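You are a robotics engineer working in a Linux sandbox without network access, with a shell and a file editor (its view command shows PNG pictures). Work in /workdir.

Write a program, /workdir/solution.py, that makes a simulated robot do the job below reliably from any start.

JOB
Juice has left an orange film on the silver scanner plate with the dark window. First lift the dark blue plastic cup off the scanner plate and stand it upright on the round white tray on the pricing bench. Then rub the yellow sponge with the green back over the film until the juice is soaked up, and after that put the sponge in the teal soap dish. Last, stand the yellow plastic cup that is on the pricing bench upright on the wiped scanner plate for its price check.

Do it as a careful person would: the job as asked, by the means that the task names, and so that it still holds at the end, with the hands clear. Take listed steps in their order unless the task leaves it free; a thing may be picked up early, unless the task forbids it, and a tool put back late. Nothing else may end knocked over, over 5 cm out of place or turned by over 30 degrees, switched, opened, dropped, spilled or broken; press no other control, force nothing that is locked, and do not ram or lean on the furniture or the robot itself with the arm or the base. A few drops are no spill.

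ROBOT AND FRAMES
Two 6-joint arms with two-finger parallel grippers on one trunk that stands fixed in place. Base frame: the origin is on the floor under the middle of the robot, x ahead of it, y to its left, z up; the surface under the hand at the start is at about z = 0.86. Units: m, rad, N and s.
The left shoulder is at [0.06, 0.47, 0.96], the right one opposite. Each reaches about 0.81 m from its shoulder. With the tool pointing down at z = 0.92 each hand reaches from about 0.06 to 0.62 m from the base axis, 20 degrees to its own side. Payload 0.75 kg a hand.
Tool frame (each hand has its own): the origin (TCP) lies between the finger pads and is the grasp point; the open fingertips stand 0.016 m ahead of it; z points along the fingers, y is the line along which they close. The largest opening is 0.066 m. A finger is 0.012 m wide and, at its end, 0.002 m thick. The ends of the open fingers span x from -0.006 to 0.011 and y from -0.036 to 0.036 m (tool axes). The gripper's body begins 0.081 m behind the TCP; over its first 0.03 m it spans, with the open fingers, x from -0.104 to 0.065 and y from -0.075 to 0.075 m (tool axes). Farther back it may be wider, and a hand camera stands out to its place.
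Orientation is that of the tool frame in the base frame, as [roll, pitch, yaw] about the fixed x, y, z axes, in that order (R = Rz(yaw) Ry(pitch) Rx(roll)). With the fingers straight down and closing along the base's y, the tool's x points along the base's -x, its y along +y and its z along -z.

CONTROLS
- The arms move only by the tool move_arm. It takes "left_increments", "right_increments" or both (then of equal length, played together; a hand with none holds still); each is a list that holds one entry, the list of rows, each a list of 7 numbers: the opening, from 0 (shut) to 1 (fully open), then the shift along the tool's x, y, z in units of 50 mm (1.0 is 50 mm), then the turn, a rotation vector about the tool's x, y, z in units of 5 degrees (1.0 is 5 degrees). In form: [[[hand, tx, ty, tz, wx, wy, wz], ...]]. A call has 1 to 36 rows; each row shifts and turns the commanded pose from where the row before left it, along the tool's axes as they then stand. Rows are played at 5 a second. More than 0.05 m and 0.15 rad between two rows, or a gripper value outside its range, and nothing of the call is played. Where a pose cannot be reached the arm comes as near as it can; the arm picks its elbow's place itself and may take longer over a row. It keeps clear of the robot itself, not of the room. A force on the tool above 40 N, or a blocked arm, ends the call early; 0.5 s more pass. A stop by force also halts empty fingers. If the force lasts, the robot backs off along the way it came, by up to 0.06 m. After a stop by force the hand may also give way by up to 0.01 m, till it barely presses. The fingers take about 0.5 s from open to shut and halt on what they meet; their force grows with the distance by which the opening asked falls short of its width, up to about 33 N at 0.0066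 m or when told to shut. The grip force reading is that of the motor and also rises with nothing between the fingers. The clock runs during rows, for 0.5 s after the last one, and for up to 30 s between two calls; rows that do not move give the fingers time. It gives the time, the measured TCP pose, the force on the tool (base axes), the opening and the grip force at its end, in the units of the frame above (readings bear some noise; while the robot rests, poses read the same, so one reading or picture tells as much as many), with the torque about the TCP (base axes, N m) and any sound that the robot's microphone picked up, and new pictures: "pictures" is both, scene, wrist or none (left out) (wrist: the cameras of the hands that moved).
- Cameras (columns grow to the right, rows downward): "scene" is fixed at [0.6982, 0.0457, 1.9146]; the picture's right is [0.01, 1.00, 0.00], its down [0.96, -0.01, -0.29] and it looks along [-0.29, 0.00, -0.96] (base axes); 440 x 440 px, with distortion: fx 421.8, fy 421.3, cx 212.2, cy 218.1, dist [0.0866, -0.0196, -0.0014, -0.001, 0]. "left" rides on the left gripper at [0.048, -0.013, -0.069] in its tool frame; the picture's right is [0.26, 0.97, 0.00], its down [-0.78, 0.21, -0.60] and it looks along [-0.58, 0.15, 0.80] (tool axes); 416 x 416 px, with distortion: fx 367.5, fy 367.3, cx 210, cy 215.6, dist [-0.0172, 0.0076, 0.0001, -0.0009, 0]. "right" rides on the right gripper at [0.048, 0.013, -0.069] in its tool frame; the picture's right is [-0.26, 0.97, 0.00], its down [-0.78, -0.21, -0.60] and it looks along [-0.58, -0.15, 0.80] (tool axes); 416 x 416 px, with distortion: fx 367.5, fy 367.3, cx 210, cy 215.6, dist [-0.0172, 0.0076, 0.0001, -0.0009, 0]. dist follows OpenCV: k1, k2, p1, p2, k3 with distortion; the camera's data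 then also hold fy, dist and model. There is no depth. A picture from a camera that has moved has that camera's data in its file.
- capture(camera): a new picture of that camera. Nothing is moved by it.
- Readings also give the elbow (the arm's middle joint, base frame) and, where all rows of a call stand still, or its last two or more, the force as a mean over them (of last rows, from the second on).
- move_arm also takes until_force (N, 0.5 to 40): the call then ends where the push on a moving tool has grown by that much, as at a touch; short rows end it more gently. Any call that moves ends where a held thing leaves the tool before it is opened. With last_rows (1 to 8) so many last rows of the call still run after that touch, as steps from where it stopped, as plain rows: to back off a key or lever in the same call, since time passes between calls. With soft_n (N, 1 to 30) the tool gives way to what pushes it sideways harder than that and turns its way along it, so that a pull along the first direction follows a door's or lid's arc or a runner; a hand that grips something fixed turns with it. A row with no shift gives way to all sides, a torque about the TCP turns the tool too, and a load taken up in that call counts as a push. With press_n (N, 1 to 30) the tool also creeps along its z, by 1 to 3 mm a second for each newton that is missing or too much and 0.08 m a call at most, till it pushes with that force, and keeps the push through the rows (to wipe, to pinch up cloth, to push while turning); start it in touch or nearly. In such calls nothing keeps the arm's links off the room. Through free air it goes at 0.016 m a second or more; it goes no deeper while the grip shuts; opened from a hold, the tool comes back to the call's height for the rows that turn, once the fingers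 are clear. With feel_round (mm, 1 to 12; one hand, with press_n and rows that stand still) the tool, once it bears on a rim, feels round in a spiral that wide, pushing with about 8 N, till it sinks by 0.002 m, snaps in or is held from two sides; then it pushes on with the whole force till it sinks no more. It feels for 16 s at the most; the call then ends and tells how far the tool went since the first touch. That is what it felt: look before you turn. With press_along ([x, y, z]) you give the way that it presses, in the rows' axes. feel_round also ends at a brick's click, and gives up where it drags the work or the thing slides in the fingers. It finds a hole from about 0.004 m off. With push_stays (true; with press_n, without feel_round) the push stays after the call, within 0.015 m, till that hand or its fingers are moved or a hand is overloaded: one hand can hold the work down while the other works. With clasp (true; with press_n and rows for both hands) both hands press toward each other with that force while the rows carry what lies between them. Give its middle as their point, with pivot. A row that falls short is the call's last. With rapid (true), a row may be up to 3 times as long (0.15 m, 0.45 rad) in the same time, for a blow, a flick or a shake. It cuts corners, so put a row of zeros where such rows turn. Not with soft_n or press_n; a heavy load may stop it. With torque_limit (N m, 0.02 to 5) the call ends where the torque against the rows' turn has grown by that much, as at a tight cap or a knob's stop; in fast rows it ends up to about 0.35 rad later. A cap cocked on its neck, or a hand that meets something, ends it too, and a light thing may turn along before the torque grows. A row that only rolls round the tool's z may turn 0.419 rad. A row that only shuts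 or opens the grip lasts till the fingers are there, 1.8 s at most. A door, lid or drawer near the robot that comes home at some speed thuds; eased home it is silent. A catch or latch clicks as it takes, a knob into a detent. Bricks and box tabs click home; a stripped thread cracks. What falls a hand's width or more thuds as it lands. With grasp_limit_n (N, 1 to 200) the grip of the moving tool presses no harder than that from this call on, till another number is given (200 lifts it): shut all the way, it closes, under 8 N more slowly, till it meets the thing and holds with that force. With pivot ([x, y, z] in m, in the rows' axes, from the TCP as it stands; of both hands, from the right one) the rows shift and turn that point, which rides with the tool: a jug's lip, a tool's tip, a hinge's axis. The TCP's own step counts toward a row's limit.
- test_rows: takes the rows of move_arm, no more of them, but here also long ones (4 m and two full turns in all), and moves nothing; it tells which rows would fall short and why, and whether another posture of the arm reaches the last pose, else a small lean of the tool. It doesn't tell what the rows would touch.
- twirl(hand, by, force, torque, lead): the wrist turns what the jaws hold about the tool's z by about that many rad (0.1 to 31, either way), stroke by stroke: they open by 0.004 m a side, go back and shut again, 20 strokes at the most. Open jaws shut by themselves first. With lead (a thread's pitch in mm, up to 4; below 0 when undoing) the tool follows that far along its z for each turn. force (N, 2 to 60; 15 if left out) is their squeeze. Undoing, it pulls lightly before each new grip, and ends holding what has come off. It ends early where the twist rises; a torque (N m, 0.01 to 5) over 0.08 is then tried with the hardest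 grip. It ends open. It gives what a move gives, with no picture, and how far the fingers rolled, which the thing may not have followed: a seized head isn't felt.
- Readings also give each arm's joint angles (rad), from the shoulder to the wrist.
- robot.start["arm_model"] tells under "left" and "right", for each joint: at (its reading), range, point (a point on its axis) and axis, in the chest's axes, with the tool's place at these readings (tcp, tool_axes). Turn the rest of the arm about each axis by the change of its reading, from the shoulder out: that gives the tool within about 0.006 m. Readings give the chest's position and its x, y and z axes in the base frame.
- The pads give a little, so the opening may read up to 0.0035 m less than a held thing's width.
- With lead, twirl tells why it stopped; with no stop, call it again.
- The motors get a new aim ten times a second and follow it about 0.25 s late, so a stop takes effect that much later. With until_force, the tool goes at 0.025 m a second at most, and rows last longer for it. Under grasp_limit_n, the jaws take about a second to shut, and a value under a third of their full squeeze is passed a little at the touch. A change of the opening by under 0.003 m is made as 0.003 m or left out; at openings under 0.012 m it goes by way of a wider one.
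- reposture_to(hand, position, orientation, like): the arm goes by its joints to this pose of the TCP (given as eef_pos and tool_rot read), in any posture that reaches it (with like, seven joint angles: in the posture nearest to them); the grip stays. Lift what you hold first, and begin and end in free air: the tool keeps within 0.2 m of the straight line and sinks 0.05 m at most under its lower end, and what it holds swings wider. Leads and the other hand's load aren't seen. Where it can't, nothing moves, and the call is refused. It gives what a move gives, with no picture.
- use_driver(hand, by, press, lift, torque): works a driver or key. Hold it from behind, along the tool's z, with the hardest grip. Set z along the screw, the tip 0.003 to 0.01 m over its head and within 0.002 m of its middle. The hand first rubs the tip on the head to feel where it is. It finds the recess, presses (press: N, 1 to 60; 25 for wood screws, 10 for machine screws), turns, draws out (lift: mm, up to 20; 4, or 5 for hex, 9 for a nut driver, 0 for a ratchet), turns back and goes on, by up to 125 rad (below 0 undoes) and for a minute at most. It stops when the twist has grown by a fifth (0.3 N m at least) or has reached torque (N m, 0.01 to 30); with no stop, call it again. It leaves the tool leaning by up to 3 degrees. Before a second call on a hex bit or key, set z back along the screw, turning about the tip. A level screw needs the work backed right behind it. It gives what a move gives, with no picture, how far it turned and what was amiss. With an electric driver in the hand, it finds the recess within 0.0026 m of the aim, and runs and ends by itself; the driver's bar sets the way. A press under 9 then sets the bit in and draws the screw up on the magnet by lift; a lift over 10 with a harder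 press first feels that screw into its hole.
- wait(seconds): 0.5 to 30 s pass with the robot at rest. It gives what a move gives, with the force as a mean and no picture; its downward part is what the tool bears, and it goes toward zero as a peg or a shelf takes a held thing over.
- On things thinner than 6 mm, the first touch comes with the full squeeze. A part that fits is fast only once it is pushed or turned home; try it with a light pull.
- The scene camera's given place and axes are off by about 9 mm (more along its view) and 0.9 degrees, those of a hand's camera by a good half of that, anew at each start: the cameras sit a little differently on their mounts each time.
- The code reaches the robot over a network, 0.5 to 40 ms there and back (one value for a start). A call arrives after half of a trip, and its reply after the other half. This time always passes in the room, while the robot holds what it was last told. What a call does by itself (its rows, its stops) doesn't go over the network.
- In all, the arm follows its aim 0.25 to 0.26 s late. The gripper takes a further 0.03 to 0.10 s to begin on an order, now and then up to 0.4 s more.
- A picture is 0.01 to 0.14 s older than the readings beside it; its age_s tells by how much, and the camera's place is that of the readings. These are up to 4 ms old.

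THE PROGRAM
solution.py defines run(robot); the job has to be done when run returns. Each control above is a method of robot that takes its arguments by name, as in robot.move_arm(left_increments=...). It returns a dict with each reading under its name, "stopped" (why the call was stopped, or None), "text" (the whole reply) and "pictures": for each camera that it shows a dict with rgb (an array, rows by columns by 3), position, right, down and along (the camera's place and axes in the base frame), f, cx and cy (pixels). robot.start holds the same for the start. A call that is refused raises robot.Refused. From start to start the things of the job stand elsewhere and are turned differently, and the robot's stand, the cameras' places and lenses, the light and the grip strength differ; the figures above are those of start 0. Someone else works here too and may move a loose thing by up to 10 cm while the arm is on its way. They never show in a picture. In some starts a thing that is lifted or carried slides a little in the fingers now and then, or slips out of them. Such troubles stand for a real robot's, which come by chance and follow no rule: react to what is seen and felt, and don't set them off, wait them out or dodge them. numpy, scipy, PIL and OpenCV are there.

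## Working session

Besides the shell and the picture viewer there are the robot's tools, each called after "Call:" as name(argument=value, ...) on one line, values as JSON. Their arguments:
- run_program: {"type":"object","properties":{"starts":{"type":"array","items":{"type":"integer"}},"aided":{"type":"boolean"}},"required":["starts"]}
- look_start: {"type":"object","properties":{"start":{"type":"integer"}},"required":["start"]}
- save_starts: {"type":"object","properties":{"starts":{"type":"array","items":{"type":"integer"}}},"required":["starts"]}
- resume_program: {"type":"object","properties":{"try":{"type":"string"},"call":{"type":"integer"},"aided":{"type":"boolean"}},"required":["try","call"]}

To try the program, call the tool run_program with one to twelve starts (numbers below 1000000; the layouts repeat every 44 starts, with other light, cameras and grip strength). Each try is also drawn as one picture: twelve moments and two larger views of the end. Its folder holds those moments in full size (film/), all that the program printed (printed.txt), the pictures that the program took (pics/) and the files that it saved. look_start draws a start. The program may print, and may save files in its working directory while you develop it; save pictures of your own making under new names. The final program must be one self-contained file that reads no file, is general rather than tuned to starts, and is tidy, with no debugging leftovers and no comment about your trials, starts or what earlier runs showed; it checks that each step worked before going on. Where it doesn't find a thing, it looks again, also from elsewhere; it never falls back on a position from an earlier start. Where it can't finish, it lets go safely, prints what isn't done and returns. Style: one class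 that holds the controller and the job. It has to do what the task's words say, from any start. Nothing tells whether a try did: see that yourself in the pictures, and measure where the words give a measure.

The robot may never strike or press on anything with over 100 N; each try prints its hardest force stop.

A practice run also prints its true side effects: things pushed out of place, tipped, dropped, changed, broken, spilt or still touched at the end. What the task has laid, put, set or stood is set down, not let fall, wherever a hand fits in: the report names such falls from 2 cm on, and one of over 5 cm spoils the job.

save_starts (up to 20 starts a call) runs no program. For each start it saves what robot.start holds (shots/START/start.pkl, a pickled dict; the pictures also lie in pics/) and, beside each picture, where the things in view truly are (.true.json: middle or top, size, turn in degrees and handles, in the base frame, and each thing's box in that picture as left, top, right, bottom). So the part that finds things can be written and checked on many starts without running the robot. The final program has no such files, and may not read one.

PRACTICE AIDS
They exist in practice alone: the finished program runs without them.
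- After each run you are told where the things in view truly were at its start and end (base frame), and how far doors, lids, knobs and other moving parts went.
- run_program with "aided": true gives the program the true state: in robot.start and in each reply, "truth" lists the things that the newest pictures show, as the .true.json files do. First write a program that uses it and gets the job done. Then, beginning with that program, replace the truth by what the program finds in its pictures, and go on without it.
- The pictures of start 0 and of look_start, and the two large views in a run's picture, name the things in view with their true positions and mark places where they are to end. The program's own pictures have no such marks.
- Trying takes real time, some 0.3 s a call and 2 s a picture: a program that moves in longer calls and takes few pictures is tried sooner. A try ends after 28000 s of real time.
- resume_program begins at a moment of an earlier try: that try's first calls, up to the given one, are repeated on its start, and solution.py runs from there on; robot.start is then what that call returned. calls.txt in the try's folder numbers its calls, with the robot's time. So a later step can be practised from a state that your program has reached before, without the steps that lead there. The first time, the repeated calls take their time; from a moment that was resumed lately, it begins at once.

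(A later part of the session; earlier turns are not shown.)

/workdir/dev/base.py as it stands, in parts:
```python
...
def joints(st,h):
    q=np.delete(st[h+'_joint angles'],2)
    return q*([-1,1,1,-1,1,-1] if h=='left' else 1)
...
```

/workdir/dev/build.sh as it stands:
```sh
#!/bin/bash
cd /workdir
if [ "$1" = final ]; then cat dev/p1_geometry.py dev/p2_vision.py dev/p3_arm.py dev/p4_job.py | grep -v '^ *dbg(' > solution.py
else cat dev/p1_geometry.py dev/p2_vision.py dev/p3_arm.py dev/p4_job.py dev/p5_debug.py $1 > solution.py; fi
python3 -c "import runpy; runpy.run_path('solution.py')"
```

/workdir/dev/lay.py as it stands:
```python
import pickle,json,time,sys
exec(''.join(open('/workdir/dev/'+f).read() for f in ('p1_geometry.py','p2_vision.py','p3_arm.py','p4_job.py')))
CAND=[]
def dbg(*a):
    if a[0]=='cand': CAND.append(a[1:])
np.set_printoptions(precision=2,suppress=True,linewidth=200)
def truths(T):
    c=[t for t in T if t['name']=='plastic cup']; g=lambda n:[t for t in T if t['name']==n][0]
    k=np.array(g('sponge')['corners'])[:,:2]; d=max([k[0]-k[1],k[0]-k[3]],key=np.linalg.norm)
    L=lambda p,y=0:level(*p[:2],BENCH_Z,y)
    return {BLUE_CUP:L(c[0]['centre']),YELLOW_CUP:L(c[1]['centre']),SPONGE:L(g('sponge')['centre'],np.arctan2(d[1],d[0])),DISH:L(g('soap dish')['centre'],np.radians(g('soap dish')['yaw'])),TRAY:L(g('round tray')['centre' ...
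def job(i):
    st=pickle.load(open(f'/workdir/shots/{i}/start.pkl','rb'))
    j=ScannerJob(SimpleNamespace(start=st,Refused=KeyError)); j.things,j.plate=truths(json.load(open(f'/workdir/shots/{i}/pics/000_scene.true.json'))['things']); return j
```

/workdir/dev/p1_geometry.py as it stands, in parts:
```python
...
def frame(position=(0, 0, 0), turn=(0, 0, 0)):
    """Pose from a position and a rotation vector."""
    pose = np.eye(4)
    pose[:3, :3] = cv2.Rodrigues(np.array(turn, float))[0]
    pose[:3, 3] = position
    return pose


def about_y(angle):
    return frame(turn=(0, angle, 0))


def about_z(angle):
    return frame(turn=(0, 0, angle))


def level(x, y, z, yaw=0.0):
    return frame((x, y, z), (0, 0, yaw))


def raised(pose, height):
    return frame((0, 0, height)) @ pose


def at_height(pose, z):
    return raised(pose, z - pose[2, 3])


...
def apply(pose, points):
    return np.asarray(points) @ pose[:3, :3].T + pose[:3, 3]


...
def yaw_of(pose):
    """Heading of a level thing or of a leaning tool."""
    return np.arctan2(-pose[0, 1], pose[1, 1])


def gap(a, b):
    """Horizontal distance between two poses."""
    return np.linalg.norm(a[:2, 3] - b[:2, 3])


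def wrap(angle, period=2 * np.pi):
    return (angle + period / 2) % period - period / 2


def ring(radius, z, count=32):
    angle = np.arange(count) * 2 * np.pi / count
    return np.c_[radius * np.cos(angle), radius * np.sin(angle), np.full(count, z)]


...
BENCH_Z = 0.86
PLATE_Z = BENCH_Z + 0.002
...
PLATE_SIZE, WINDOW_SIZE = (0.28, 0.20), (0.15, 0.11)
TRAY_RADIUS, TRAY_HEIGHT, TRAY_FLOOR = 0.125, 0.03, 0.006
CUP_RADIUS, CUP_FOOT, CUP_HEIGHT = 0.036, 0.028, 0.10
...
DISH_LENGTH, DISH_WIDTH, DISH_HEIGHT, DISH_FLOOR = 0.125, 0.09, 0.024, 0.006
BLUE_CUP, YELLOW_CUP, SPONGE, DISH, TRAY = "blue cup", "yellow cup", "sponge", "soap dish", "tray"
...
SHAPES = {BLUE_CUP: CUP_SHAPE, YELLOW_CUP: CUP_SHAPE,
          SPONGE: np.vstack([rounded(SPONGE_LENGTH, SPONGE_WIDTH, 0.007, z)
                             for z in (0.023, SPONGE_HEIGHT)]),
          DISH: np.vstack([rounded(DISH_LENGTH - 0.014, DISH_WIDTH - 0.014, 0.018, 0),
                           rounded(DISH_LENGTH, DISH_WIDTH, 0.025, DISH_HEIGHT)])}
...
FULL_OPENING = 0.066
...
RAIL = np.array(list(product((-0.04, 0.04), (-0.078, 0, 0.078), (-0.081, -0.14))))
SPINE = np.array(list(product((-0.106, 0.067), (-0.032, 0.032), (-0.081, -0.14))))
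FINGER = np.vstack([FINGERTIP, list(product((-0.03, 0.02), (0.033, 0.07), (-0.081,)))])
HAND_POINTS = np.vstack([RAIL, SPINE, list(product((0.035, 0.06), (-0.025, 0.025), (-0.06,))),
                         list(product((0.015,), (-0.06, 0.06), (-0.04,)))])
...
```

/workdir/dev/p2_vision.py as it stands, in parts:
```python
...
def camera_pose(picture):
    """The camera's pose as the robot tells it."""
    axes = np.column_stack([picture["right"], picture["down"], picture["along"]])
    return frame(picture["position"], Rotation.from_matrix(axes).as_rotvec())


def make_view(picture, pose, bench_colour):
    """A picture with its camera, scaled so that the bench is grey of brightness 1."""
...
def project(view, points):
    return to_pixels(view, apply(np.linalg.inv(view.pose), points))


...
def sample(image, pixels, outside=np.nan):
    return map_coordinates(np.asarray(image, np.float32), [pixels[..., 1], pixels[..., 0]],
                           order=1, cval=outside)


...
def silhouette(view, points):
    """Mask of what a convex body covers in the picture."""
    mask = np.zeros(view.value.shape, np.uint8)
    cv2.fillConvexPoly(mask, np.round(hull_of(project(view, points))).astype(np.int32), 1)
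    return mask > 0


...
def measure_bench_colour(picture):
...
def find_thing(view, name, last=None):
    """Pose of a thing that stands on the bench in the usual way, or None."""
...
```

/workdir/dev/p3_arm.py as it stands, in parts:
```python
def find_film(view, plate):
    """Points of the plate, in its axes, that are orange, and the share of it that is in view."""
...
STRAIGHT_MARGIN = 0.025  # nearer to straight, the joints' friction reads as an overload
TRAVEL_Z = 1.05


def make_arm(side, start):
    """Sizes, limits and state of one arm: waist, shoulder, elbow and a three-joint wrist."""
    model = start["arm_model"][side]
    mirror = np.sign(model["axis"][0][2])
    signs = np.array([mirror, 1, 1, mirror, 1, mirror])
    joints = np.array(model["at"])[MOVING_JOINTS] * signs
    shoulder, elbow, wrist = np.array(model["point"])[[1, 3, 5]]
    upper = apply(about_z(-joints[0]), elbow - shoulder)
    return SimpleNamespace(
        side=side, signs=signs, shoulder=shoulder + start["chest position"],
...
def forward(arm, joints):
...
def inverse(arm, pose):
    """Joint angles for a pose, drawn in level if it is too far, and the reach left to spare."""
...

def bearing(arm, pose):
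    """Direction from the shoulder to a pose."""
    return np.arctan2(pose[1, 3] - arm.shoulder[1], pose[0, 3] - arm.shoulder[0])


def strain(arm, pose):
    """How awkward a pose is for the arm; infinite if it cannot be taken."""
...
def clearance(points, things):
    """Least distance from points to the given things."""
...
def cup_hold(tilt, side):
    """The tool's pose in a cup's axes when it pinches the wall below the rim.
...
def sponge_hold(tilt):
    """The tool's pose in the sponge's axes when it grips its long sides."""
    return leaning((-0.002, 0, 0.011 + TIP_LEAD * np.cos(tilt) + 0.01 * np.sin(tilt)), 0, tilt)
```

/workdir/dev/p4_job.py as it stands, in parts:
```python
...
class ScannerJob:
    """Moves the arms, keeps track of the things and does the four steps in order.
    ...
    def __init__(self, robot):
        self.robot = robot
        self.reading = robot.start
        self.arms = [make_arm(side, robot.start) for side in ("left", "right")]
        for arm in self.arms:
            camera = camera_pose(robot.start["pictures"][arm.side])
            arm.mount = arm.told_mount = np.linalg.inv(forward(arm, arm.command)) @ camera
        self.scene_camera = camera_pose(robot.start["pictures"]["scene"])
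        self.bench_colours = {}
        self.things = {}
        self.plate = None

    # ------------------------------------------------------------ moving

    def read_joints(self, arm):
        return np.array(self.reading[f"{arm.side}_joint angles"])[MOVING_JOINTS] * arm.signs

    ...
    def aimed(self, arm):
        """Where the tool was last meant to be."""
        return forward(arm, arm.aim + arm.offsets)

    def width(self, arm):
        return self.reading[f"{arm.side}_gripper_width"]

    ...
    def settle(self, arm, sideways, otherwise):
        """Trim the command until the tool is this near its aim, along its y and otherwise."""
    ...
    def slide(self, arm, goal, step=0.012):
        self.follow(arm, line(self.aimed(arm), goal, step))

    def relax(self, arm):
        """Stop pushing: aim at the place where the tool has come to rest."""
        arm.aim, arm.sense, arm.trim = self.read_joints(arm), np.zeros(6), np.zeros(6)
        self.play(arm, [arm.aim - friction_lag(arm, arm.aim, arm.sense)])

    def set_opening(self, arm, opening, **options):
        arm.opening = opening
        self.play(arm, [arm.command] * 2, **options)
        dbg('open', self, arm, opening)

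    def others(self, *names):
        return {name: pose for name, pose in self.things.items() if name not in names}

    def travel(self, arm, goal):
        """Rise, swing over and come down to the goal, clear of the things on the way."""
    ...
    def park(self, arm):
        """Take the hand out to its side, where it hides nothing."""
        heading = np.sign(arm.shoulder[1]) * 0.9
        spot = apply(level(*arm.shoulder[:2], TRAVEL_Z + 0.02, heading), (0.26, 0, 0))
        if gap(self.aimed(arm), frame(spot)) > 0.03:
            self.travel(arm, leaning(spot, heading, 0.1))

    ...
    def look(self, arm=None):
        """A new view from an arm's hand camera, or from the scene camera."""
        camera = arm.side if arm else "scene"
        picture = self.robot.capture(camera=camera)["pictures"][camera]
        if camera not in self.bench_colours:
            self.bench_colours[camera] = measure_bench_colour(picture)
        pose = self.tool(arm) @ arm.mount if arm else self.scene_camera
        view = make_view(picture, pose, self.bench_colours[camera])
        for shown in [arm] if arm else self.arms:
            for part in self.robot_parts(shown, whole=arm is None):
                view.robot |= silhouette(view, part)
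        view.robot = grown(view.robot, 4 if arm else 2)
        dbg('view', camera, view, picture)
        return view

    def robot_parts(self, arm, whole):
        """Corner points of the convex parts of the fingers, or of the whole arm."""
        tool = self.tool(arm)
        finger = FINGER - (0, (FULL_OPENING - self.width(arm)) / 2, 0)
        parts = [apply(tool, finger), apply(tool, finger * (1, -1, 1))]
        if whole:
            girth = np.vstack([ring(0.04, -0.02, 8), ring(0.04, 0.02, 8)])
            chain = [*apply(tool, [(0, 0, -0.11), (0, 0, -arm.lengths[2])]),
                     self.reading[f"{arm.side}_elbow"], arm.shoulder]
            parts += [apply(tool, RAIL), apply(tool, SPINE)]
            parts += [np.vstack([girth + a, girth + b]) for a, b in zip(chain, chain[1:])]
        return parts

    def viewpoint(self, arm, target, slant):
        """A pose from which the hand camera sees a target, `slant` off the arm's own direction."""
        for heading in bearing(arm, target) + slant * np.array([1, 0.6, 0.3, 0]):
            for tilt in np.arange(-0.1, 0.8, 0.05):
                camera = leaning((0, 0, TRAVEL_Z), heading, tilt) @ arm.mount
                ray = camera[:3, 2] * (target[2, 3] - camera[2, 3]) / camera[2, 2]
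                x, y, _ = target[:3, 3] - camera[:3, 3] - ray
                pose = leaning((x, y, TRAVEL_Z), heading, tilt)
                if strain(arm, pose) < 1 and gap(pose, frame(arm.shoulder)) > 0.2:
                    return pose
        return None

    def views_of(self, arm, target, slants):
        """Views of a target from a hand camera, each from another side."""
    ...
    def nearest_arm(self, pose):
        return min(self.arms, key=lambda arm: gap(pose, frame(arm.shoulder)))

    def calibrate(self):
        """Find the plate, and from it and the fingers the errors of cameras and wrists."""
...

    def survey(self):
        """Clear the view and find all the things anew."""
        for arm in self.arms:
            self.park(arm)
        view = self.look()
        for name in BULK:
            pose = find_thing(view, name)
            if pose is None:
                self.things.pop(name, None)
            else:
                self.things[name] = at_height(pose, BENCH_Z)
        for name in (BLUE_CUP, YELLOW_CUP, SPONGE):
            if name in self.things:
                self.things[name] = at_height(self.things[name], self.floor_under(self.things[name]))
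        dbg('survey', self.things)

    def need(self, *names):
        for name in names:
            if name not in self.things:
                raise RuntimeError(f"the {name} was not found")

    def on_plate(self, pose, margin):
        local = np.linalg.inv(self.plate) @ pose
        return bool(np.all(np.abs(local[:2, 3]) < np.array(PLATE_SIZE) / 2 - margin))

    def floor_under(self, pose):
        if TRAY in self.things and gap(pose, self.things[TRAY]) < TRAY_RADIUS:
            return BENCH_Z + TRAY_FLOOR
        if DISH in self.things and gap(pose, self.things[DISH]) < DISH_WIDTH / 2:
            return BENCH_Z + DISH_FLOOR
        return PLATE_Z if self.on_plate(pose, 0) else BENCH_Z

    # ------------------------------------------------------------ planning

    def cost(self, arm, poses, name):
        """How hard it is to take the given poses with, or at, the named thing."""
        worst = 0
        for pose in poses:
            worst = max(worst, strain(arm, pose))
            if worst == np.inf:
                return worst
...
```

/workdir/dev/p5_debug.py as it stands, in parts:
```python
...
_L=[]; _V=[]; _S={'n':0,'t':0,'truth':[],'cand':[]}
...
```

```bash
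cd /workdir; cp dev/p4_job.py dev/p4_old.py; python3 - <<'E'
p='dev/p4_job.py'; s=open(p).read()
a=s.index("    def robot_parts"); b=s.index("    def viewpoint")
s=s[:a]+s[b:]
s=s.replace('''            for part in self.robot_parts(shown, whole=arm is None):
                view.robot |= silhouette(view, part)
''','''            view.robot |= arm_mask(view, shown, self.read_joints(shown) + shown.offsets,
                                   self.width(shown), whole=arm is None)
''')
s=s.replace('''        self.plate = None

''','''        self.plate = None
        self.overview = None
        self.film = None

''',1)
a=s.index("    def survey")
s=s[:a]+'''    def survey(self):
        """Clear the view and find all the things anew."""
        for arm in self.arms:
            self.park(arm)
        self.overview = self.look()
        self.things = {}
        for name in (TRAY, DISH, BLUE_CUP, YELLOW_CUP, SPONGE):
            self.note(name, find_thing(self.overview, name))
        dbg('survey', self.things)

    def note(self, name, pose):
        """Record where a thing was seen, if it was."""
        if pose is not None:
            self.things[name] = at_height(pose, BENCH_Z if name in (TRAY, DISH) else self.floor_under(pose))
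        return pose is not None

    def need(self, *names):
        for name in names:
            if name not in self.things:
                raise RuntimeError(f"the {name} was not found")

    def on_plate(self, pose, margin):
        local = np.linalg.inv(self.plate) @ pose
        return bool(np.all(np.abs(local[:2, 3]) < np.array(PLATE_SIZE) / 2 - margin))

    def floor_under(self, pose):
        if TRAY in self.things and gap(pose, self.things[TRAY]) < TRAY_RADIUS:
            return BENCH_Z + TRAY_FLOOR
        if DISH in self.things and gap(pose, self.things[DISH]) < DISH_WIDTH / 2:
            return BENCH_Z + DISH_FLOOR
        return PLATE_Z if self.on_plate(pose, 0) else BENCH_Z

    def sight(self, arm, name, expected):
        """The thing's pose as the hand camera sees it; raises if it is not where expected."""
        pose = find_thing(self.look(arm), name, expected)
        if pose is None or gap(pose, expected) > 0.015:
            raise RuntimeError(f"the {name} is no longer where it was")
        yaw = yaw_of(expected)
        if name == SPONGE:
            yaw += wrap(yaw_of(pose) - yaw, np.pi)
        return level(*pose[:3, 3], yaw)

    def holds(self, arm):
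        """Whether the load is still between the fingers."""
        view = self.look(arm)
        pose = self.tool(arm) @ np.linalg.inv(arm.load.hold)
        body = silhouette(view, apply(pose, SHAPES[arm.load.name])) & ~view.robot
        dbg('holds', view.masks[arm.load.name][body].mean(), pose)
        return self.width(arm) > 0.002 and view.masks[arm.load.name][body].mean() > 0.6

    def inspect_plate(self, arm, slants):
        """Find what there is of the film, with a hand camera and from above."""
        views = [self.look(), *self.views_of(arm, self.plate @ frame((-0.04, 0, 0)), slants)]
        self.film = np.vstack([find_film(view, self.plate)[0] for view in views])
        dbg('film', [len(find_film(view, self.plate)[0]) for view in views], len(self.film) and (self.film.min(axis=0), self.film.max(axis=0)))

    # ------------------------------------------------------------ planning

    def cost(self, arm, poses, name):
        """How hard it is to take the given poses with, or at, the named thing."""
        worst = 0
        for pose in poses:
            worst = max(worst, strain(arm, pose))
            if worst == np.inf:
                return worst
        body = np.vstack([apply(pose, HAND_POINTS) for pose in poses])
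        room = min(clearance(body, self.others(name)), body[:, 2].min() - BENCH_Z)
        return np.inf if room < 0.004 else worst + (max(0, 0.025 - room) / 0.01) ** 2

    def cheapest(self, arm, name, hold, places):
        """(cost, pose) of the best way to have a thing, in this hold, at a (cost, pose) place."""
        best = (np.inf, None)
        for extra, place in sorted(places, key=lambda place: place[0]):
            if extra >= best[0]:
                break
            for pose in turns(arm, name, place):
                cost = extra + self.cost(arm, [raised(pose @ hold, HOVER), pose @ hold], name)
                if cost < best[0]:
                    best = (cost, pose)
        return best

    def goal_places(self, arm, name):
        """(cost, pose) places where a thing is to end; a cup may stop short of the middle."""
        if name == SPONGE:
            return [(0, raised(self.things[DISH], DISH_FLOOR))]
        middle = raised(self.things[TRAY], TRAY_FLOOR) if name == BLUE_CUP else self.plate
        toward = about_z(bearing(arm, middle))[:3, 0]
        return [((short / 0.03) ** 2, frame(-short * toward) @ middle)
                for short in np.arange(0, 0.071, 0.01)]

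    def rest_places(self, arm, name):
        """(cost, pose) places on the bare bench where a thing can wait for a new grasp."""
        view, places = self.overview, []
        bare = (view.saturation < 0.15) & (np.abs(view.value - 0.95) < 0.4)
        for x, y in product(np.arange(0.3, 0.51, 0.04), np.arange(-0.28, 0.29, 0.04)):
            spot = level(x, y, BENCH_Z)
            round_it = apply(spot, np.vstack([ring(radius, 0) for radius in (0.02, 0.04, 0.06)]))
            if (sample(bare, project(view, round_it), outside=0).mean() > 0.95
                    and clearance(round_it, self.others(name)) > 0.015 and not self.on_plate(spot, -0.06)):
                farthest = max(gap(spot, frame(each.shoulder)) for each in self.arms)
                places.append((DETOUR + (farthest / 0.6) ** 8, spot))
        return places

    def strokes(self, arm, hold):
        """(cost, poses) of the sponge that rub it from side to side over the film."""
        best = (np.inf, None)
        middle = frame(apply(self.plate, self.film.mean(axis=0)))
        for slant, inset in product(np.radians(np.arange(-60, 61, 15)), (0.01, 0.02, 0.03, 0.038)):
            axes = middle @ about_z(bearing(arm, middle) + slant)
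            local = apply(np.linalg.inv(axes) @ self.plate, self.film)
            (near, right, _), (far, left, _) = local.min(axis=0), local.max(axis=0)
            rows = np.linspace(min(near + 0.01, far - inset), far - inset, 3)
            poses = [axes @ frame((x, y, 0)) for x in rows
                     for y in (right - 0.005, left + 0.005, right - 0.005)]
            cost = slant ** 2 + (inset / 0.025) ** 3
            if cost < best[0]:
                cost += self.cost(arm, [pose @ hold for pose in poses], SPONGE)
                best = min(best, (cost, poses), key=lambda choice: choice[0])
        return best

    def plan_grasp(self, name):
        """The arm, the hold and the thing's pose for the grasp that serves the step best."""
        plans = []
        for arm in self.arms:
            rests = self.rest_places(arm, name)
            for tilt, hold in holds_for(name):
                cost, pick = self.cheapest(arm, name, hold, [((tilt / 0.6) ** 3, self.things[name])])
                if cost == np.inf:
                    continue
                onward = self.cheapest(arm, name, hold, self.goal_places(arm, name) + rests)[0]
                if name == SPONGE and len(self.film):
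                    onward = min(onward + self.strokes(arm, hold)[0],
                                 2 * DETOUR + self.cheapest(arm, name, hold, rests)[0])
                plans.append((cost + onward, arm, hold, pick))
                dbg('cand', plans[-1][0], name, arm.side, np.degrees(tilt), cost, onward)
        cost, *plan = min(plans, key=lambda plan: plan[0], default=(np.inf,))
        if cost == np.inf:
            raise RuntimeError(f"no hand can take the {name}")
        return plan

    # ------------------------------------------------------------ handling

    def carrier(self):
        return next((arm for arm in self.arms if arm.load), None)

    def check_load(self, arm):
        if not self.holds(arm):
            raise RuntimeError(f"the {arm.load.name} is not in the hand")

    def pick(self, name):
        """Grasp a thing and lift it a little; gives the arm that has it."""
        arm, hold, pose = self.plan_grasp(name)
        grip = GRIPS[name]
        for other in self.arms:
            if other is not arm:
                self.park(other)
        arm.opening = 1.0
        self.travel(arm, pose @ frame((-0.045, 0, 0.07)) @ hold)
        pose = self.sight(arm, name, pose)
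        arm.opening = grip.open
        self.slide(arm, raised(pose @ hold, grip.above + 0.01))
        pose = self.sight(arm, name, pose)
        self.slide(arm, raised(pose @ hold, grip.above), 0.005)
        self.settle(arm, grip.leeway, 0.004)
        self.slide(arm, pose @ hold, 0.007)
        self.settle(arm, 0.003, 0.003)
        dbg('look', self.look(arm) and 0)
        self.set_opening(arm, grip.shut, grasp_limit_n=GRIP_FORCE)
        arm.load = SimpleNamespace(name=name, hold=hold)
        self.slide(arm, raised(pose @ hold, 0.03))
        self.check_load(arm)
        return arm

    def stand_aside(self, arm, target):
        """Carry the load to where the arm hides least of what is round a target."""
        name, hold = arm.load.name, arm.load.hold
        pixels = project(self.overview, apply(target, np.vstack([ring(0.05, 0), ring(0.12, 0)])))
        choices = []
        for _, spot in self.rest_places(arm, name):
            pose = raised(spot @ about_z(bearing(arm, spot)) @ hold, HOVER)
            hidden = arm_mask(self.overview, arm, inverse(arm, pose)[0], FULL_OPENING, whole=True)
            choices.append((self.cost(arm, [pose], name) + 10 * sample(hidden, pixels, outside=0).mean()
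                            + 5 * abs(pose[1, 3] - arm.shoulder[1]), pose))
        cost, pose = min(choices, key=lambda choice: choice[0], default=(np.inf, None))
        if cost == np.inf:
            raise RuntimeError("there is no room to stand aside")
        self.travel(arm, pose)

    def bring(self, arm):
        """Carry the load over its place, following a tray or dish that is moved; gives the place."""
        name, hold = arm.load.name, arm.load.hold
        host = HOSTS.get(name)
        for _ in range(4):
            places = self.goal_places(arm, name) + self.rest_places(arm, name)
            cost, place = self.cheapest(arm, name, hold, places)
            if place is None:
                raise RuntimeError(f"no place for the {name} is in reach")
            self.travel(arm, raised(place @ hold, HOVER))
            self.settle(arm, 2 * GRIPS[name].leeway, 3 * GRIPS[name].leeway)
            self.check_load(arm)
            if host is None or cost >= DETOUR:
                return place
            expected = self.things[host]
            seen = find_thing(self.look(), host, expected)
            if seen is not None and gap(seen, expected) < 0.008:
                return place
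            self.stand_aside(arm, expected)
            self.note(host, find_thing(self.look(), host))
            if gap(self.things[host], expected) < 0.004:
                host = None
        raise RuntimeError(f"the {host} does not stay in its place")

    def set_down(self, arm, place):
        """Lower the load until it bears on its place, let go and draw the hand up."""
        grip = GRIPS[arm.load.name]
        for depth in (0.005, 0.011, 0.017):
            self.slide(arm, raised(place @ arm.load.hold, -depth), 0.006)
            if self.tool(arm)[2, 3] - self.aimed(arm)[2, 3] > 0.005:
                break
        dbg('look', self.look(arm) and 0)
        self.relax(arm)
        self.things[arm.load.name], arm.load = place, None
        self.set_opening(arm, grip.open)
        self.slide(arm, raised(self.aimed(arm), 0.055), 0.008)
        dbg('look', self.look(arm) and 0)
        arm.opening = 1.0

    def put_away(self, name):
        self.need(name, HOSTS.get(name, name))
        arm = self.carrier() or self.pick(name)
        self.set_down(arm, self.bring(arm))

    def wipe(self):
        """Rub the sponge over the film once, then see what is left of it."""
        self.need(SPONGE, DISH)
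        if self.film is None:
            self.inspect_plate(self.nearest_arm(self.plate), (0,))
            if len(self.film) == 0:
                self.film = None
                raise RuntimeError("the juice film was not found")
        arm = self.carrier() or self.pick(SPONGE)
        hold = arm.load.hold
        _, poses = self.strokes(arm, hold)
        if poses is None:
            _, place = self.cheapest(arm, SPONGE, hold, self.rest_places(arm, SPONGE))
            self.travel(arm, raised(place @ hold, HOVER))
            self.set_down(arm, place)
            return
        self.travel(arm, raised(poses[0] @ hold, 0.025))
        self.check_load(arm)
        for pose in poses:
            self.slide(arm, raised(pose @ hold, -RUB_DEPTH))
        self.slide(arm, raised(poses[-1] @ hold, 0.03))
        self.check_load(arm)
        self.stand_aside(arm, self.plate)
        other, = (each for each in self.arms if each is not arm)
        self.inspect_plate(other, -np.sign(other.shoulder[1]) * np.array([0.7, 0.3]))
        self.park(other)

    # ------------------------------------------------------------ the job

    def undone(self):
        """The steps that remain by what was last seen, each with its words."""
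        held = self.carrier() and self.carrier().load.name
        things = self.others(held)
        steps = []
        if not ({BLUE_CUP, TRAY} <= set(things) and gap(things[BLUE_CUP], things[TRAY]) < 0.085):
            steps.append(("the blue cup is not on the tray", lambda: self.put_away(BLUE_CUP)))
        if self.film is None or len(self.film):
            steps.append(("the juice is not wiped up", self.wipe))
        if not ({SPONGE, DISH} <= set(things) and gap(things[SPONGE], things[DISH]) < 0.015):
            steps.append(("the sponge is not in the soap dish", lambda: self.put_away(SPONGE)))
        if not (YELLOW_CUP in things and self.on_plate(things[YELLOW_CUP], CUP_RADIUS)):
            steps.append(("the yellow cup is not on the plate", lambda: self.put_away(YELLOW_CUP)))
        return steps

    def recover(self):
        """Free an empty hand and lift it clear; a hand that still has its load keeps it."""
        for arm in self.arms:
            if arm.load and not self.holds(arm):
                self.set_opening(arm, GRIPS[arm.load.name].open)
                arm.load = None
            if not arm.load and self.aimed(arm)[2, 3] < TRAVEL_Z - 0.01:
                self.slide(arm, at_height(self.aimed(arm), TRAVEL_Z))
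                arm.opening = 1.0

    def run(self):
        self.calibrate()
        for _ in range(9):
            try:
                self.recover()
                if not self.carrier():
                    self.survey()
                steps = self.undone()
                if not steps:
                    dbg('DONE')
                    return
                dbg('STEP', steps[0][0])
                steps[0][1]()
            except (RuntimeError, self.robot.Refused) as trouble:
                dbg('TROUBLE', str(trouble))
                if 'not found' in str(trouble): break
        print("Not done:", "; ".join(words for words, _ in self.undone()))


def run(robot):
    ScannerJob(robot).run()
'''
open(p,'w').write(s)

p='dev/p3_arm.py'; s=open(p).read()
s=s.replace('''TRAVEL_Z = 1.05
''','''TRAVEL_Z = 1.05
HOVER = 0.045
RUB_DEPTH = 0.005  # the soft arm presses with a few newtons when aimed this far below the plate
DETOUR = 12.0  # what it costs a plan to set a thing down and grasp it anew
GRIP_FORCE = 18

# Openings before and in the grasp, the height from which it begins and its sideways leeway.
CUP_GRIP = SimpleNamespace(open=0.5, shut=0.0, above=0.04, leeway=0.004)
GRIPS = {BLUE_CUP: CUP_GRIP, YELLOW_CUP: CUP_GRIP,
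         SPONGE: SimpleNamespace(open=1.0, shut=0.5, above=0.026, leeway=0.0012)}
HOSTS = {BLUE_CUP: TRAY, SPONGE: DISH}
''')
s=s.replace('''def bearing(arm, pose):''','''def arm_mask(view, arm, joints, width, whole):
    """What the fingers, or the whole arm, cover in a picture."""
    tool = forward(arm, joints)
    finger = FINGER - (0, (FULL_OPENING - width) / 2, 0)
    parts = [apply(tool, finger), apply(tool, finger * (1, -1, 1))]
    if whole:
        upper = level(*arm.shoulder, joints[0]) @ about_y(joints[1] + arm.crook)
        girth = np.vstack([ring(0.04, -0.02, 8), ring(0.04, 0.02, 8)])
        chain = [*apply(tool, [(0, 0, -0.11), (0, 0, -arm.lengths[2])]),
                 *apply(upper, [(0, 0, arm.lengths[0]), (0, 0, 0)])]
        parts += [apply(tool, RAIL), apply(tool, SPINE)]
        parts += [np.vstack([girth + a, girth + b]) for a, b in zip(chain, chain[1:])]
    return np.any([silhouette(view, part) for part in parts], axis=0)


def bearing(arm, pose):''')
s+='''

def holds_for(name):
    """(tilt, hold) for each way to hold a thing."""
    if name == SPONGE:
        return [(tilt, sponge_hold(tilt)) for tilt in np.radians(np.arange(0, 46, 5))]
    return [(tilt, cup_hold(tilt, side)) for tilt in np.radians(np.arange(15, 61, 5)) for side in (1, -1)]


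def turns(arm, name, pose):
    """The poses of a thing that look like the given one and that an arm may come at."""
    if name == SPONGE:
        return [pose, pose @ about_z(np.pi)]
    return [level(*pose[:3, 3], bearing(arm, pose) + slant) for slant in np.radians(np.arange(-80, 81, 20))]
'''
open(p,'w').write(s)
E
cat > /tmp/r.py <<'E'
exec(open('dev/lay.py').read())
from multiprocessing import Pool
def one(i):
    j=job(i); o='%2d'%i; p=j.reading['pictures']['scene']; j.overview=make_view(p,camera_pose(p),measure_bench_colour(p)); j.overview.saturation[:]=0; j.overview.value[:]=1
    j.film=ring(1,0)*(.028,.038,0)+(-.06,.016,0); t=time.time()
    for n in (BLUE_CUP,SPONGE,YELLOW_CUP):
        CAND.clear()
        try: arm,hold,pick=j.plan_grasp(n)
        except RuntimeError: o+=' | NONE'; continue
        c=min(CAND); pc,pl=j.cheapest(arm,n,hold,j.goal_places(arm,n)+j.rest_places(arm,n))
        o+=' | %s t%.0f %.1f+%.1f off%.0f'%(c[2][0],c[3],c[4]-(np.radians(c[3])/.6)**3,c[5],1e3*gap(pl,j.goal_places(arm,n)[0][1])); j.things[n]=pl
    return o+' %.1fs'%(time.time()-t)
print('\n'.join(Pool().map(one,range(40))))
E
nproc; OMP_NUM_THREADS=1 python3 /tmp/r.py
```

```text
2
 0 | l t45 0.0+1.3 off30 | l t30 0.3+0.8 off0 | l t40 0.0+0.5 off10 0.5s
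 1 | r t40 0.4+0.1 off0 | l t35 0.4+1.8 off0 | l t50 0.4+1.6 off30 0.6s
 2 | l t40 0.0+1.1 off30 | l t20 0.0+0.1 off0 | l t35 0.0+0.2 off10 0.4s
 3 | l t40 0.0+0.6 off20 | l t20 0.3+0.4 off0 | l t35 0.0+0.2 off10 0.4s
 4 | l t50 0.0+1.4 off30 | l t30 0.3+1.2 off0 | l t45 0.4+0.8 off20 0.5s
 5 | l t50 0.1+2.7 off40 | l t25 0.4+0.2 off0 | l t45 0.1+0.1 off0 0.4s
 6 | r t30 0.0+0.0 off0 | r t45 0.5+2.9 off0 | l t60 0.5+5.8 off70 0.6s
 7 | r t45 0.6+0.3 off0 | l t40 0.5+0.9 off0 | l t50 0.4+1.6 off30 0.5s
 8 | l t55 0.3+3.8 off50 | l t30 0.2+3.9 off0 | l t40 0.0+0.5 off10 0.6s
 9 | l t50 0.1+1.2 off30 | l t30 0.2+0.9 off0 | l t40 0.0+0.4 off10 0.5s
10 | l t50 0.0+1.2 off30 | l t35 0.5+0.9 off0 | l t45 0.0+2.1 off40 0.4s
11 | l t45 0.0+0.6 off20 | l t30 0.1+4.4 off0 | l t40 0.0+0.4 off10 0.5s
12 | l t40 0.0+0.8 off20 | l t25 0.5+0.3 off0 | l t40 0.0+0.5 off10 0.4s
13 | l t40 0.0+0.3 off10 | l t20 0.3+1.2 off0 | l t40 0.1+0.4 off10 0.5s
14 | r t45 0.1+0.3 off0 | l t35 0.4+1.8 off0 | l t50 0.4+1.6 off30 0.5s
15 | l t45 0.0+0.6 off20 | l t25 0.0+0.3 off0 | l t40 0.1+0.5 off10 0.4s
16 | l t40 0.0+1.1 off30 | l t25 0.3+0.5 off0 | l t40 0.0+0.5 off10 0.4s
17 | l t40 0.0+0.8 off20 | l t25 0.2+0.3 off0 | l t40 0.0+0.4 off10 0.5s
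18 | l t35 0.0+0.5 off20 | l t25 0.1+0.3 off0 | l t40 0.0+0.5 off10 0.4s
19 | r t55 0.4+0.6 off0 | l t30 0.1+0.7 off0 | l t45 0.1+0.8 off20 0.5s
20 | l t40 0.0+0.2 off10 | l t40 0.5+2.3 off0 | l t45 0.0+0.8 off20 0.4s
21 | l t40 0.0+0.2 off10 | l t25 0.3+1.0 off0 | l t40 0.0+0.5 off10 0.4s
22 | l t40 0.0+0.5 off20 | l t30 0.4+1.0 off0 | l t45 0.4+0.8 off20 0.5s
23 | r t25 0.0+0.0 off0 | r t45 0.4+13.7 off154 | l t60 0.5+5.8 off70 0.5s
24 | l t55 0.3+2.2 off40 | l t25 0.3+0.4 off0 | l t40 0.0+0.4 off10 0.4s
25 | l t40 0.0+0.2 off10 | l t25 0.4+0.3 off0 | l t40 0.0+0.5 off10 0.4s
26 | r t60 0.8+0.5 off0 | l t35 0.4+1.0 off0 | l t45 0.1+0.8 off20 0.5s
27 | r t40 0.1+0.1 off0 | l t35 0.4+1.8 off0 | l t50 0.4+1.6 off30 0.5s
28 | l t55 0.3+4.4 off60 | l t25 0.2+0.5 off0 | l t40 0.0+0.5 off10 0.5s
29 | l t55 0.3+3.6 off50 | l t25 0.4+0.1 off0 | l t40 0.1+0.5 off10 0.5s
30 | l t50 0.1+2.4 off40 | l t25 0.4+0.4 off0 | l t40 0.0+0.4 off10 0.5s
31 | r t45 0.2+0.4 off0 | l t20 0.2+36.6 off0 | l t50 0.4+1.6 off30 0.5s
32 | r t45 0.2+0.4 off0 | l t35 0.2+2.3 off0 | l t50 0.4+1.6 off30 0.6s
33 | l t35 0.0+0.5 off20 | l t20 0.2+0.1 off0 | l t35 0.0+0.2 off10 0.4s
34 | l t40 0.0+0.5 off20 | l t25 0.1+0.1 off0 | l t40 0.0+0.4 off10 0.4s
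35 | r t45 0.1+0.4 off0 | l t40 0.4+0.9 off0 | l t50 0.3+1.6 off30 0.5s
36 | l t40 0.0+1.2 off30 | l t20 0.3+0.2 off0 | l t35 0.0+0.2 off10 0.5s
37 | r t45 0.8+0.4 off0 | l t40 0.6+2.3 off0 | l t50 0.3+1.6 off30 0.5s
38 | l t45 0.0+1.3 off30 | l t30 0.3+1.6 off0 | l t40 0.0+0.5 off10 0.5s
39 | l t55 0.3+2.0 off40 | l t30 0.5+0.5 off0 | l t40 0.0+0.4 off10 0.5s
```

```bash
cd /workdir; cat > dev/x1.py <<'E'
_run=run
def run(robot):
    k=int(round(abs(robot.start['left_eef_pos'][0])*1e4))%3
    GRIPS[SPONGE].shut=(0.42,0.55,0.68)[k]; _L.append('shut %s'%GRIPS[SPONGE].shut)
    _run(robot)
E
dev/build.sh dev/x1.py
```

```text
(no output)
```

Call:
run_program(starts=[0,1,2,3,5,6], aided=true)

```text
start 0: the program ran to its end; ended at 497 s after 192 calls; force stops 0; side effects: none; picture: runs/007_start0/film.png
truly, at the start (base frame, m): plastic cup middle [0.564, 0.103, 0.912], turned -119.0 degrees; round tray middle [0.331, -0.19, 0.876], turned -7.0 degrees; sponge middle [0.283, 0.178, 0.876]; soap dish middle [0.316, 0.335, 0.872], turned -158.0 degrees; plastic cup middle [0.583, 0.353, 0.91], turned 96.0 degrees; scanner plate top [0.66, 0.15, 0.862], turned -90.0 degrees
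truly, at the end (base frame, m): plastic cup middle [0.328, -0.167, 0.913], turned -176.0 degrees; round tray middle [0.331, -0.191, 0.876], turned -7.0 degrees; sponge middle [0.305, 0.036, 0.876]; soap dish middle [0.316, 0.335, 0.872], turned -158.0 degrees; plastic cup middle [0.583, 0.353, 0.91], turned 96.0 degrees; scanner plate top [0.66, 0.15, 0.862], turned -90.0 degrees; tea towel middle [0.593, -0.7, 0.863], its own corners [[0.473, -0.863, 0.861], [0.478, -0.861, 0.863], [0.477, -0.854, 0.864], [0.478, -0.85, 0.866]], 27% lying open
truly, parts that move: barcode scanner trigger turns from 0 (shut) to 12 (open) degrees: -0 at the start, -0 to -0 on the way, -0 at the end; price checker switch turns from -12 (shut) to 12 (open) degrees: 12 at the start, 12 to 12 on the way, 12 at the end; print key slides from 0 (shut) to 3 (open) mm: -0 at the start, -0 to -0 on the way, -0 at the end; printer lid turns from 0 (shut) to 95 (open) degrees: -0 at the start, -0 to -0 on the way, -0 at the end; clear key slides from 0 (shut) to 3 (open) mm: -0 at the start, -0 to -0 on the way, -0 at the end
Not done: the juice is not wiped up; the sponge is not in the soap dish; the yellow cup is not on the plate

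start 1: the program ran to its end; ended at 414 s after 179 calls; force stops 0; side effects: sponge is still touched; picture: runs/007_start1/film.png
truly, at the start (base frame, m): plastic cup middle [0.555, -0.016, 0.912], turned -91.0 degrees; round tray middle [0.325, -0.292, 0.876], turned 17.0 degrees; sponge middle [0.321, 0.027, 0.876]; soap dish middle [0.41, 0.239, 0.872], turned -98.0 degrees; plastic cup middle [0.547, 0.273, 0.91], turned 56.0 degrees; scanner plate top [0.66, 0.05, 0.862], turned -90.0 degrees
truly, at the end (base frame, m): plastic cup middle [0.337, -0.287, 0.913], turned -104.0 degrees; round tray middle [0.326, -0.292, 0.876], turned 17.0 degrees; sponge middle [0.299, 0.019, 0.902]; soap dish middle [0.41, 0.239, 0.872], turned -98.0 degrees; plastic cup middle [0.547, 0.273, 0.91], turned 56.0 degrees; scanner plate top [0.66, 0.05, 0.862], turned -90.0 degrees; promotion sticker middle [0.537, -0.515, 0.861], turned -94.0 degrees; backing card middle [0.54, -0.48, 0.86], turned -94.0 degrees; tea towel middle [0.593, -0.8, 0.863], its own corners [[0.473, -0.963, 0.861], [0.478, -0.961, 0.863], [0.477, -0.955, 0.864], [0.477, -0.95, 0.866]], 27% lying open; promotion sticker middle [0.542, -0.445, 0.861], turned -94.0 degrees
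truly, parts that move: print key slides from 0 (shut) to 3 (open) mm: -0 at the start, -0 to -0 on the way, -0 at the end; printer lid turns from 0 (shut) to 95 (open) degrees: -0 at the start, -0 to -0 on the way, -0 at the end; clear key slides from 0 (shut) to 3 (open) mm: -0 at the start, -0 to -0 on the way, -0 at the end; price checker switch turns from -12 (shut) to 12 (open) degrees: 12 at the start, 12 to 12 on the way, 12 at the end; barcode scanner trigger turns from 0 (shut) to 12 (open) degrees: -0 at the start, -0 to -0 on the way, -0 at the end
Not done: the juice is not wiped up; the sponge is not in the soap dish; the yellow cup is not on the plate

start 2: the program ran to its end; ended at 470 s after 198 calls; force stops 0; side effects: sponge is still touched; picture: runs/007_start2/film.png
truly, at the start (base frame, m): plastic cup middle [0.569, 0.136, 0.912], turned 99.0 degrees; round tray middle [0.339, -0.166, 0.876], turned 80.0 degrees; sponge middle [0.325, 0.123, 0.876]; soap dish middle [0.401, 0.455, 0.872], turned 159.0 degrees; plastic cup middle [0.62, 0.485, 0.91], turned 164.0 degrees; scanner plate top [0.66, 0.2, 0.862], turned -90.0 degrees; promotion sticker middle [0.538, -0.365, 0.861], turned -94.0 degrees; backing card middle [0.54, -0.33, 0.86], turned -94.0 degrees; promotion sticker middle [0.542, -0.295, 0.861], turned -94.0 degrees; tea towel middle [0.593, -0.65, 0.863], its own corners [[0.473, -0.813, 0.861], [0.478, -0.811, 0.863], [0.477, -0.804, 0.864], [0.478, -0.8, 0.866]], 27% lying open; delivery docket middle [0.7, -0.33, 0.86], turned -86.0 degrees
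truly, at the end (base frame, m): plastic cup middle [0.331, -0.16, 0.913], turned 49.0 degrees; round tray middle [0.339, -0.166, 0.876], turned 80.0 degrees; sponge middle [0.376, 0.004, 0.9]; soap dish middle [0.401, 0.455, 0.872], turned 159.0 degrees; plastic cup middle [0.62, 0.485, 0.91], turned 164.0 degrees; scanner plate top [0.66, 0.2, 0.862], turned -90.0 degrees; promotion sticker middle [0.542, -0.295, 0.861], turned -94.0 degrees; backing card middle [0.54, -0.33, 0.86], turned -94.0 degrees; promotion sticker middle [0.538, -0.365, 0.861], turned -94.0 degrees; tea towel middle [0.593, -0.65, 0.863], its own corners [[0.473, -0.813, 0.861], [0.478, -0.811, 0.863], [0.477, -0.804, 0.864], [0.478, -0.8, 0.866]], 27% lying open
truly, parts that move: barcode scanner trigger turns from 0 (shut) to 12 (open) degrees: -0 at the start, -0 to -0 on the way, -0 at the end; price checker switch turns from -12 (shut) to 12 (open) degrees: 12 at the start, 12 to 12 on the way, 12 at the end; clear key slides from 0 (shut) to 3 (open) mm: -0 at the start, -0 to -0 on the way, -0 at the end; print key slides from 0 (shut) to 3 (open) mm: -0 at the start, -0 to -0 on the way, -0 at the end; printer lid turns from 0 (shut) to 95 (open) degrees: -0 at the start, -0 to -0 on the way, -0 at the end
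Not done: the juice is not wiped up; the sponge is not in the soap dish; the yellow cup is not on the plate

start 3: the program ran to its end; ended at 376 s after 150 calls; force stops 0; side effects: none; picture: runs/007_start3/film.png
truly, at the start (base frame, m): plastic cup middle [0.571, 0.148, 0.912], turned 116.0 degrees; round tray middle [0.311, -0.167, 0.876], turned 89.0 degrees; sponge middle [0.287, 0.113, 0.876]; soap dish middle [0.409, 0.353, 0.872], turned 54.0 degrees; plastic cup middle [0.579, 0.462, 0.91], turned 96.0 degrees; scanner plate top [0.66, 0.2, 0.862], turned -90.0 degrees; promotion sticker middle [0.538, -0.365, 0.861], turned -94.0 degrees; backing card middle [0.54, -0.33, 0.86], turned -94.0 degrees; promotion sticker middle [0.542, -0.295, 0.861], turned -94.0 degrees; tea towel middle [0.593, -0.65, 0.863], its own corners [[0.473, -0.813, 0.861], [0.478, -0.811, 0.863], [0.477, -0.804, 0.864], [0.478, -0.8, 0.866]], 27% lying open; delivery docket middle [0.7, -0.33, 0.86], turned -86.0 degrees
truly, at the end (base frame, m): plastic cup middle [0.314, -0.159, 0.913], turned 113.0 degrees; round tray middle [0.311, -0.168, 0.876], turned 89.0 degrees; sponge middle [0.245, 0.176, 0.876]; soap dish middle [0.409, 0.353, 0.872], turned 54.0 degrees; plastic cup middle [0.579, 0.462, 0.91], turned 96.0 degrees; scanner plate top [0.66, 0.2, 0.862], turned -90.0 degrees; tea towel middle [0.593, -0.65, 0.863], its own corners [[0.473, -0.813, 0.861], [0.478, -0.811, 0.863], [0.477, -0.804, 0.864], [0.478, -0.8, 0.866]], 27% lying open
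truly, parts that move: barcode scanner trigger turns from 0 (shut) to 12 (open) degrees: -0 at the start, -0 to -0 on the way, -0 at the end; price checker switch turns from -12 (shut) to 12 (open) degrees: 12 at the start, 12 to 12 on the way, 12 at the end; clear key slides from 0 (shut) to 3 (open) mm: -0 at the start, -0 to -0 on the way, -0 at the end; print key slides from 0 (shut) to 3 (open) mm: -0 at the start, -0 to -0 on the way, -0 at the end; printer lid turns from 0 (shut) to 95 (open) degrees: -0 at the start, -0 to -0 on the way, -0 at the end
Not done: the juice is not wiped up; the sponge is not in the soap dish; the yellow cup is not on the plate

start 5: the program ran to its end; ended at 322 s after 136 calls; force stops 0; side effects: sponge is still touched; picture: runs/007_start5/film.png
truly, at the start (base frame, m): plastic cup middle [0.563, 0.085, 0.912], turned -81.0 degrees; round tray middle [0.321, -0.227, 0.876], turned -10.0 degrees; sponge middle [0.46, 0.197, 0.876]; soap dish middle [0.473, 0.399, 0.872], turned -168.0 degrees; plastic cup middle [0.714, 0.304, 0.91], turned -1.0 degrees; scanner plate top [0.66, 0.15, 0.862], turned -90.0 degrees; promotion sticker middle [0.542, -0.345, 0.861], turned -94.0 degrees
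truly, at the end (base frame, m): plastic cup middle [0.311, -0.202, 0.913], turned -83.0 degrees; round tray middle [0.321, -0.227, 0.876], turned -10.0 degrees; sponge middle [0.45, 0.264, 0.999]; soap dish middle [0.473, 0.399, 0.872], turned -168.0 degrees; plastic cup middle [0.714, 0.304, 0.91], turned -1.0 degrees; scanner plate top [0.66, 0.15, 0.862], turned -90.0 degrees; tea towel middle [0.593, -0.7, 0.863], its own corners [[0.473, -0.863, 0.861], [0.478, -0.861, 0.863], [0.477, -0.854, 0.864], [0.478, -0.85, 0.866]], 27% lying open
truly, parts that move: price checker switch turns from -12 (shut) to 12 (open) degrees: 12 at the start, 12 to 12 on the way, 12 at the end; print key slides from 0 (shut) to 3 (open) mm: -0 at the start, -0 to -0 on the way, -0 at the end; printer lid turns from 0 (shut) to 95 (open) degrees: -0 at the start, -0 to -0 on the way, -0 at the end; barcode scanner trigger turns from 0 (shut) to 12 (open) degrees: -0 at the start, -0 to -0 on the way, -0 at the end; clear key slides from 0 (shut) to 3 (open) mm: -0 at the start, -0 to -0 on the way, -0 at the end
Not done: the juice is not wiped up; the sponge is not in the soap dish; the yellow cup is not on the plate

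start 6: the program ran to its end; ended at 194 s after 80 calls; force stops 0; side effects: none; picture: runs/007_start6/film.png
truly, at the start (base frame, m): plastic cup middle [0.577, -0.113, 0.912], turned 67.0 degrees; round tray middle [0.393, -0.357, 0.876], turned 91.0 degrees; sponge middle [0.366, -0.021, 0.876]; soap dish middle [0.484, 0.028, 0.873], turned -89.0 degrees; plastic cup middle [0.532, 0.213, 0.91], turned 99.0 degrees; scanner plate top [0.66, -0.05, 0.862], turned -90.0 degrees; promotion sticker middle [0.538, -0.615, 0.861], turned -94.0 degrees; backing card middle [0.54, -0.58, 0.86], turned -94.0 degrees; promotion sticker middle [0.542, -0.545, 0.861], turned -94.0 degrees; tea towel middle [0.593, -0.9, 0.863], its own corners [[0.473, -1.063, 0.861], [0.478, -1.061, 0.863], [0.477, -1.054, 0.864], [0.478, -1.05, 0.866]], 27% lying open
truly, at the end (base frame, m): plastic cup middle [0.408, -0.366, 0.913], turned 54.0 degrees; round tray middle [0.393, -0.357, 0.876], turned 91.0 degrees; sponge middle [0.359, -0.078, 0.893]; soap dish middle [0.484, 0.028, 0.873], turned -89.0 degrees; plastic cup middle [0.532, 0.213, 0.91], turned 99.0 degrees; scanner plate top [0.66, -0.05, 0.862], turned -90.0 degrees; promotion sticker middle [0.538, -0.615, 0.861], turned -94.0 degrees; backing card middle [0.54, -0.58, 0.86], turned -94.0 degrees; promotion sticker middle [0.542, -0.545, 0.861], turned -94.0 degrees
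truly, parts that move: print key slides from 0 (shut) to 3 (open) mm: -0 at the start, -0 to -0 on the way, -0 at the end; printer lid turns from 0 (shut) to 95 (open) degrees: -0 at the start, -0 to -0 on the way, -0 at the end; clear key slides from 0 (shut) to 3 (open) mm: -0 at the start, -0 to -0 on the way, -0 at the end; price checker switch turns from -12 (shut) to 12 (open) degrees: 12 at the start, 12 to 12 on the way, 12 at the end; barcode scanner trigger turns from 0 (shut) to 12 (open) degrees: -0 at the start, -0 to -0 on the way, -0 at the end
Not done: the juice is not wiped up; the sponge is not in the soap dish; the yellow cup is not on the plate
```

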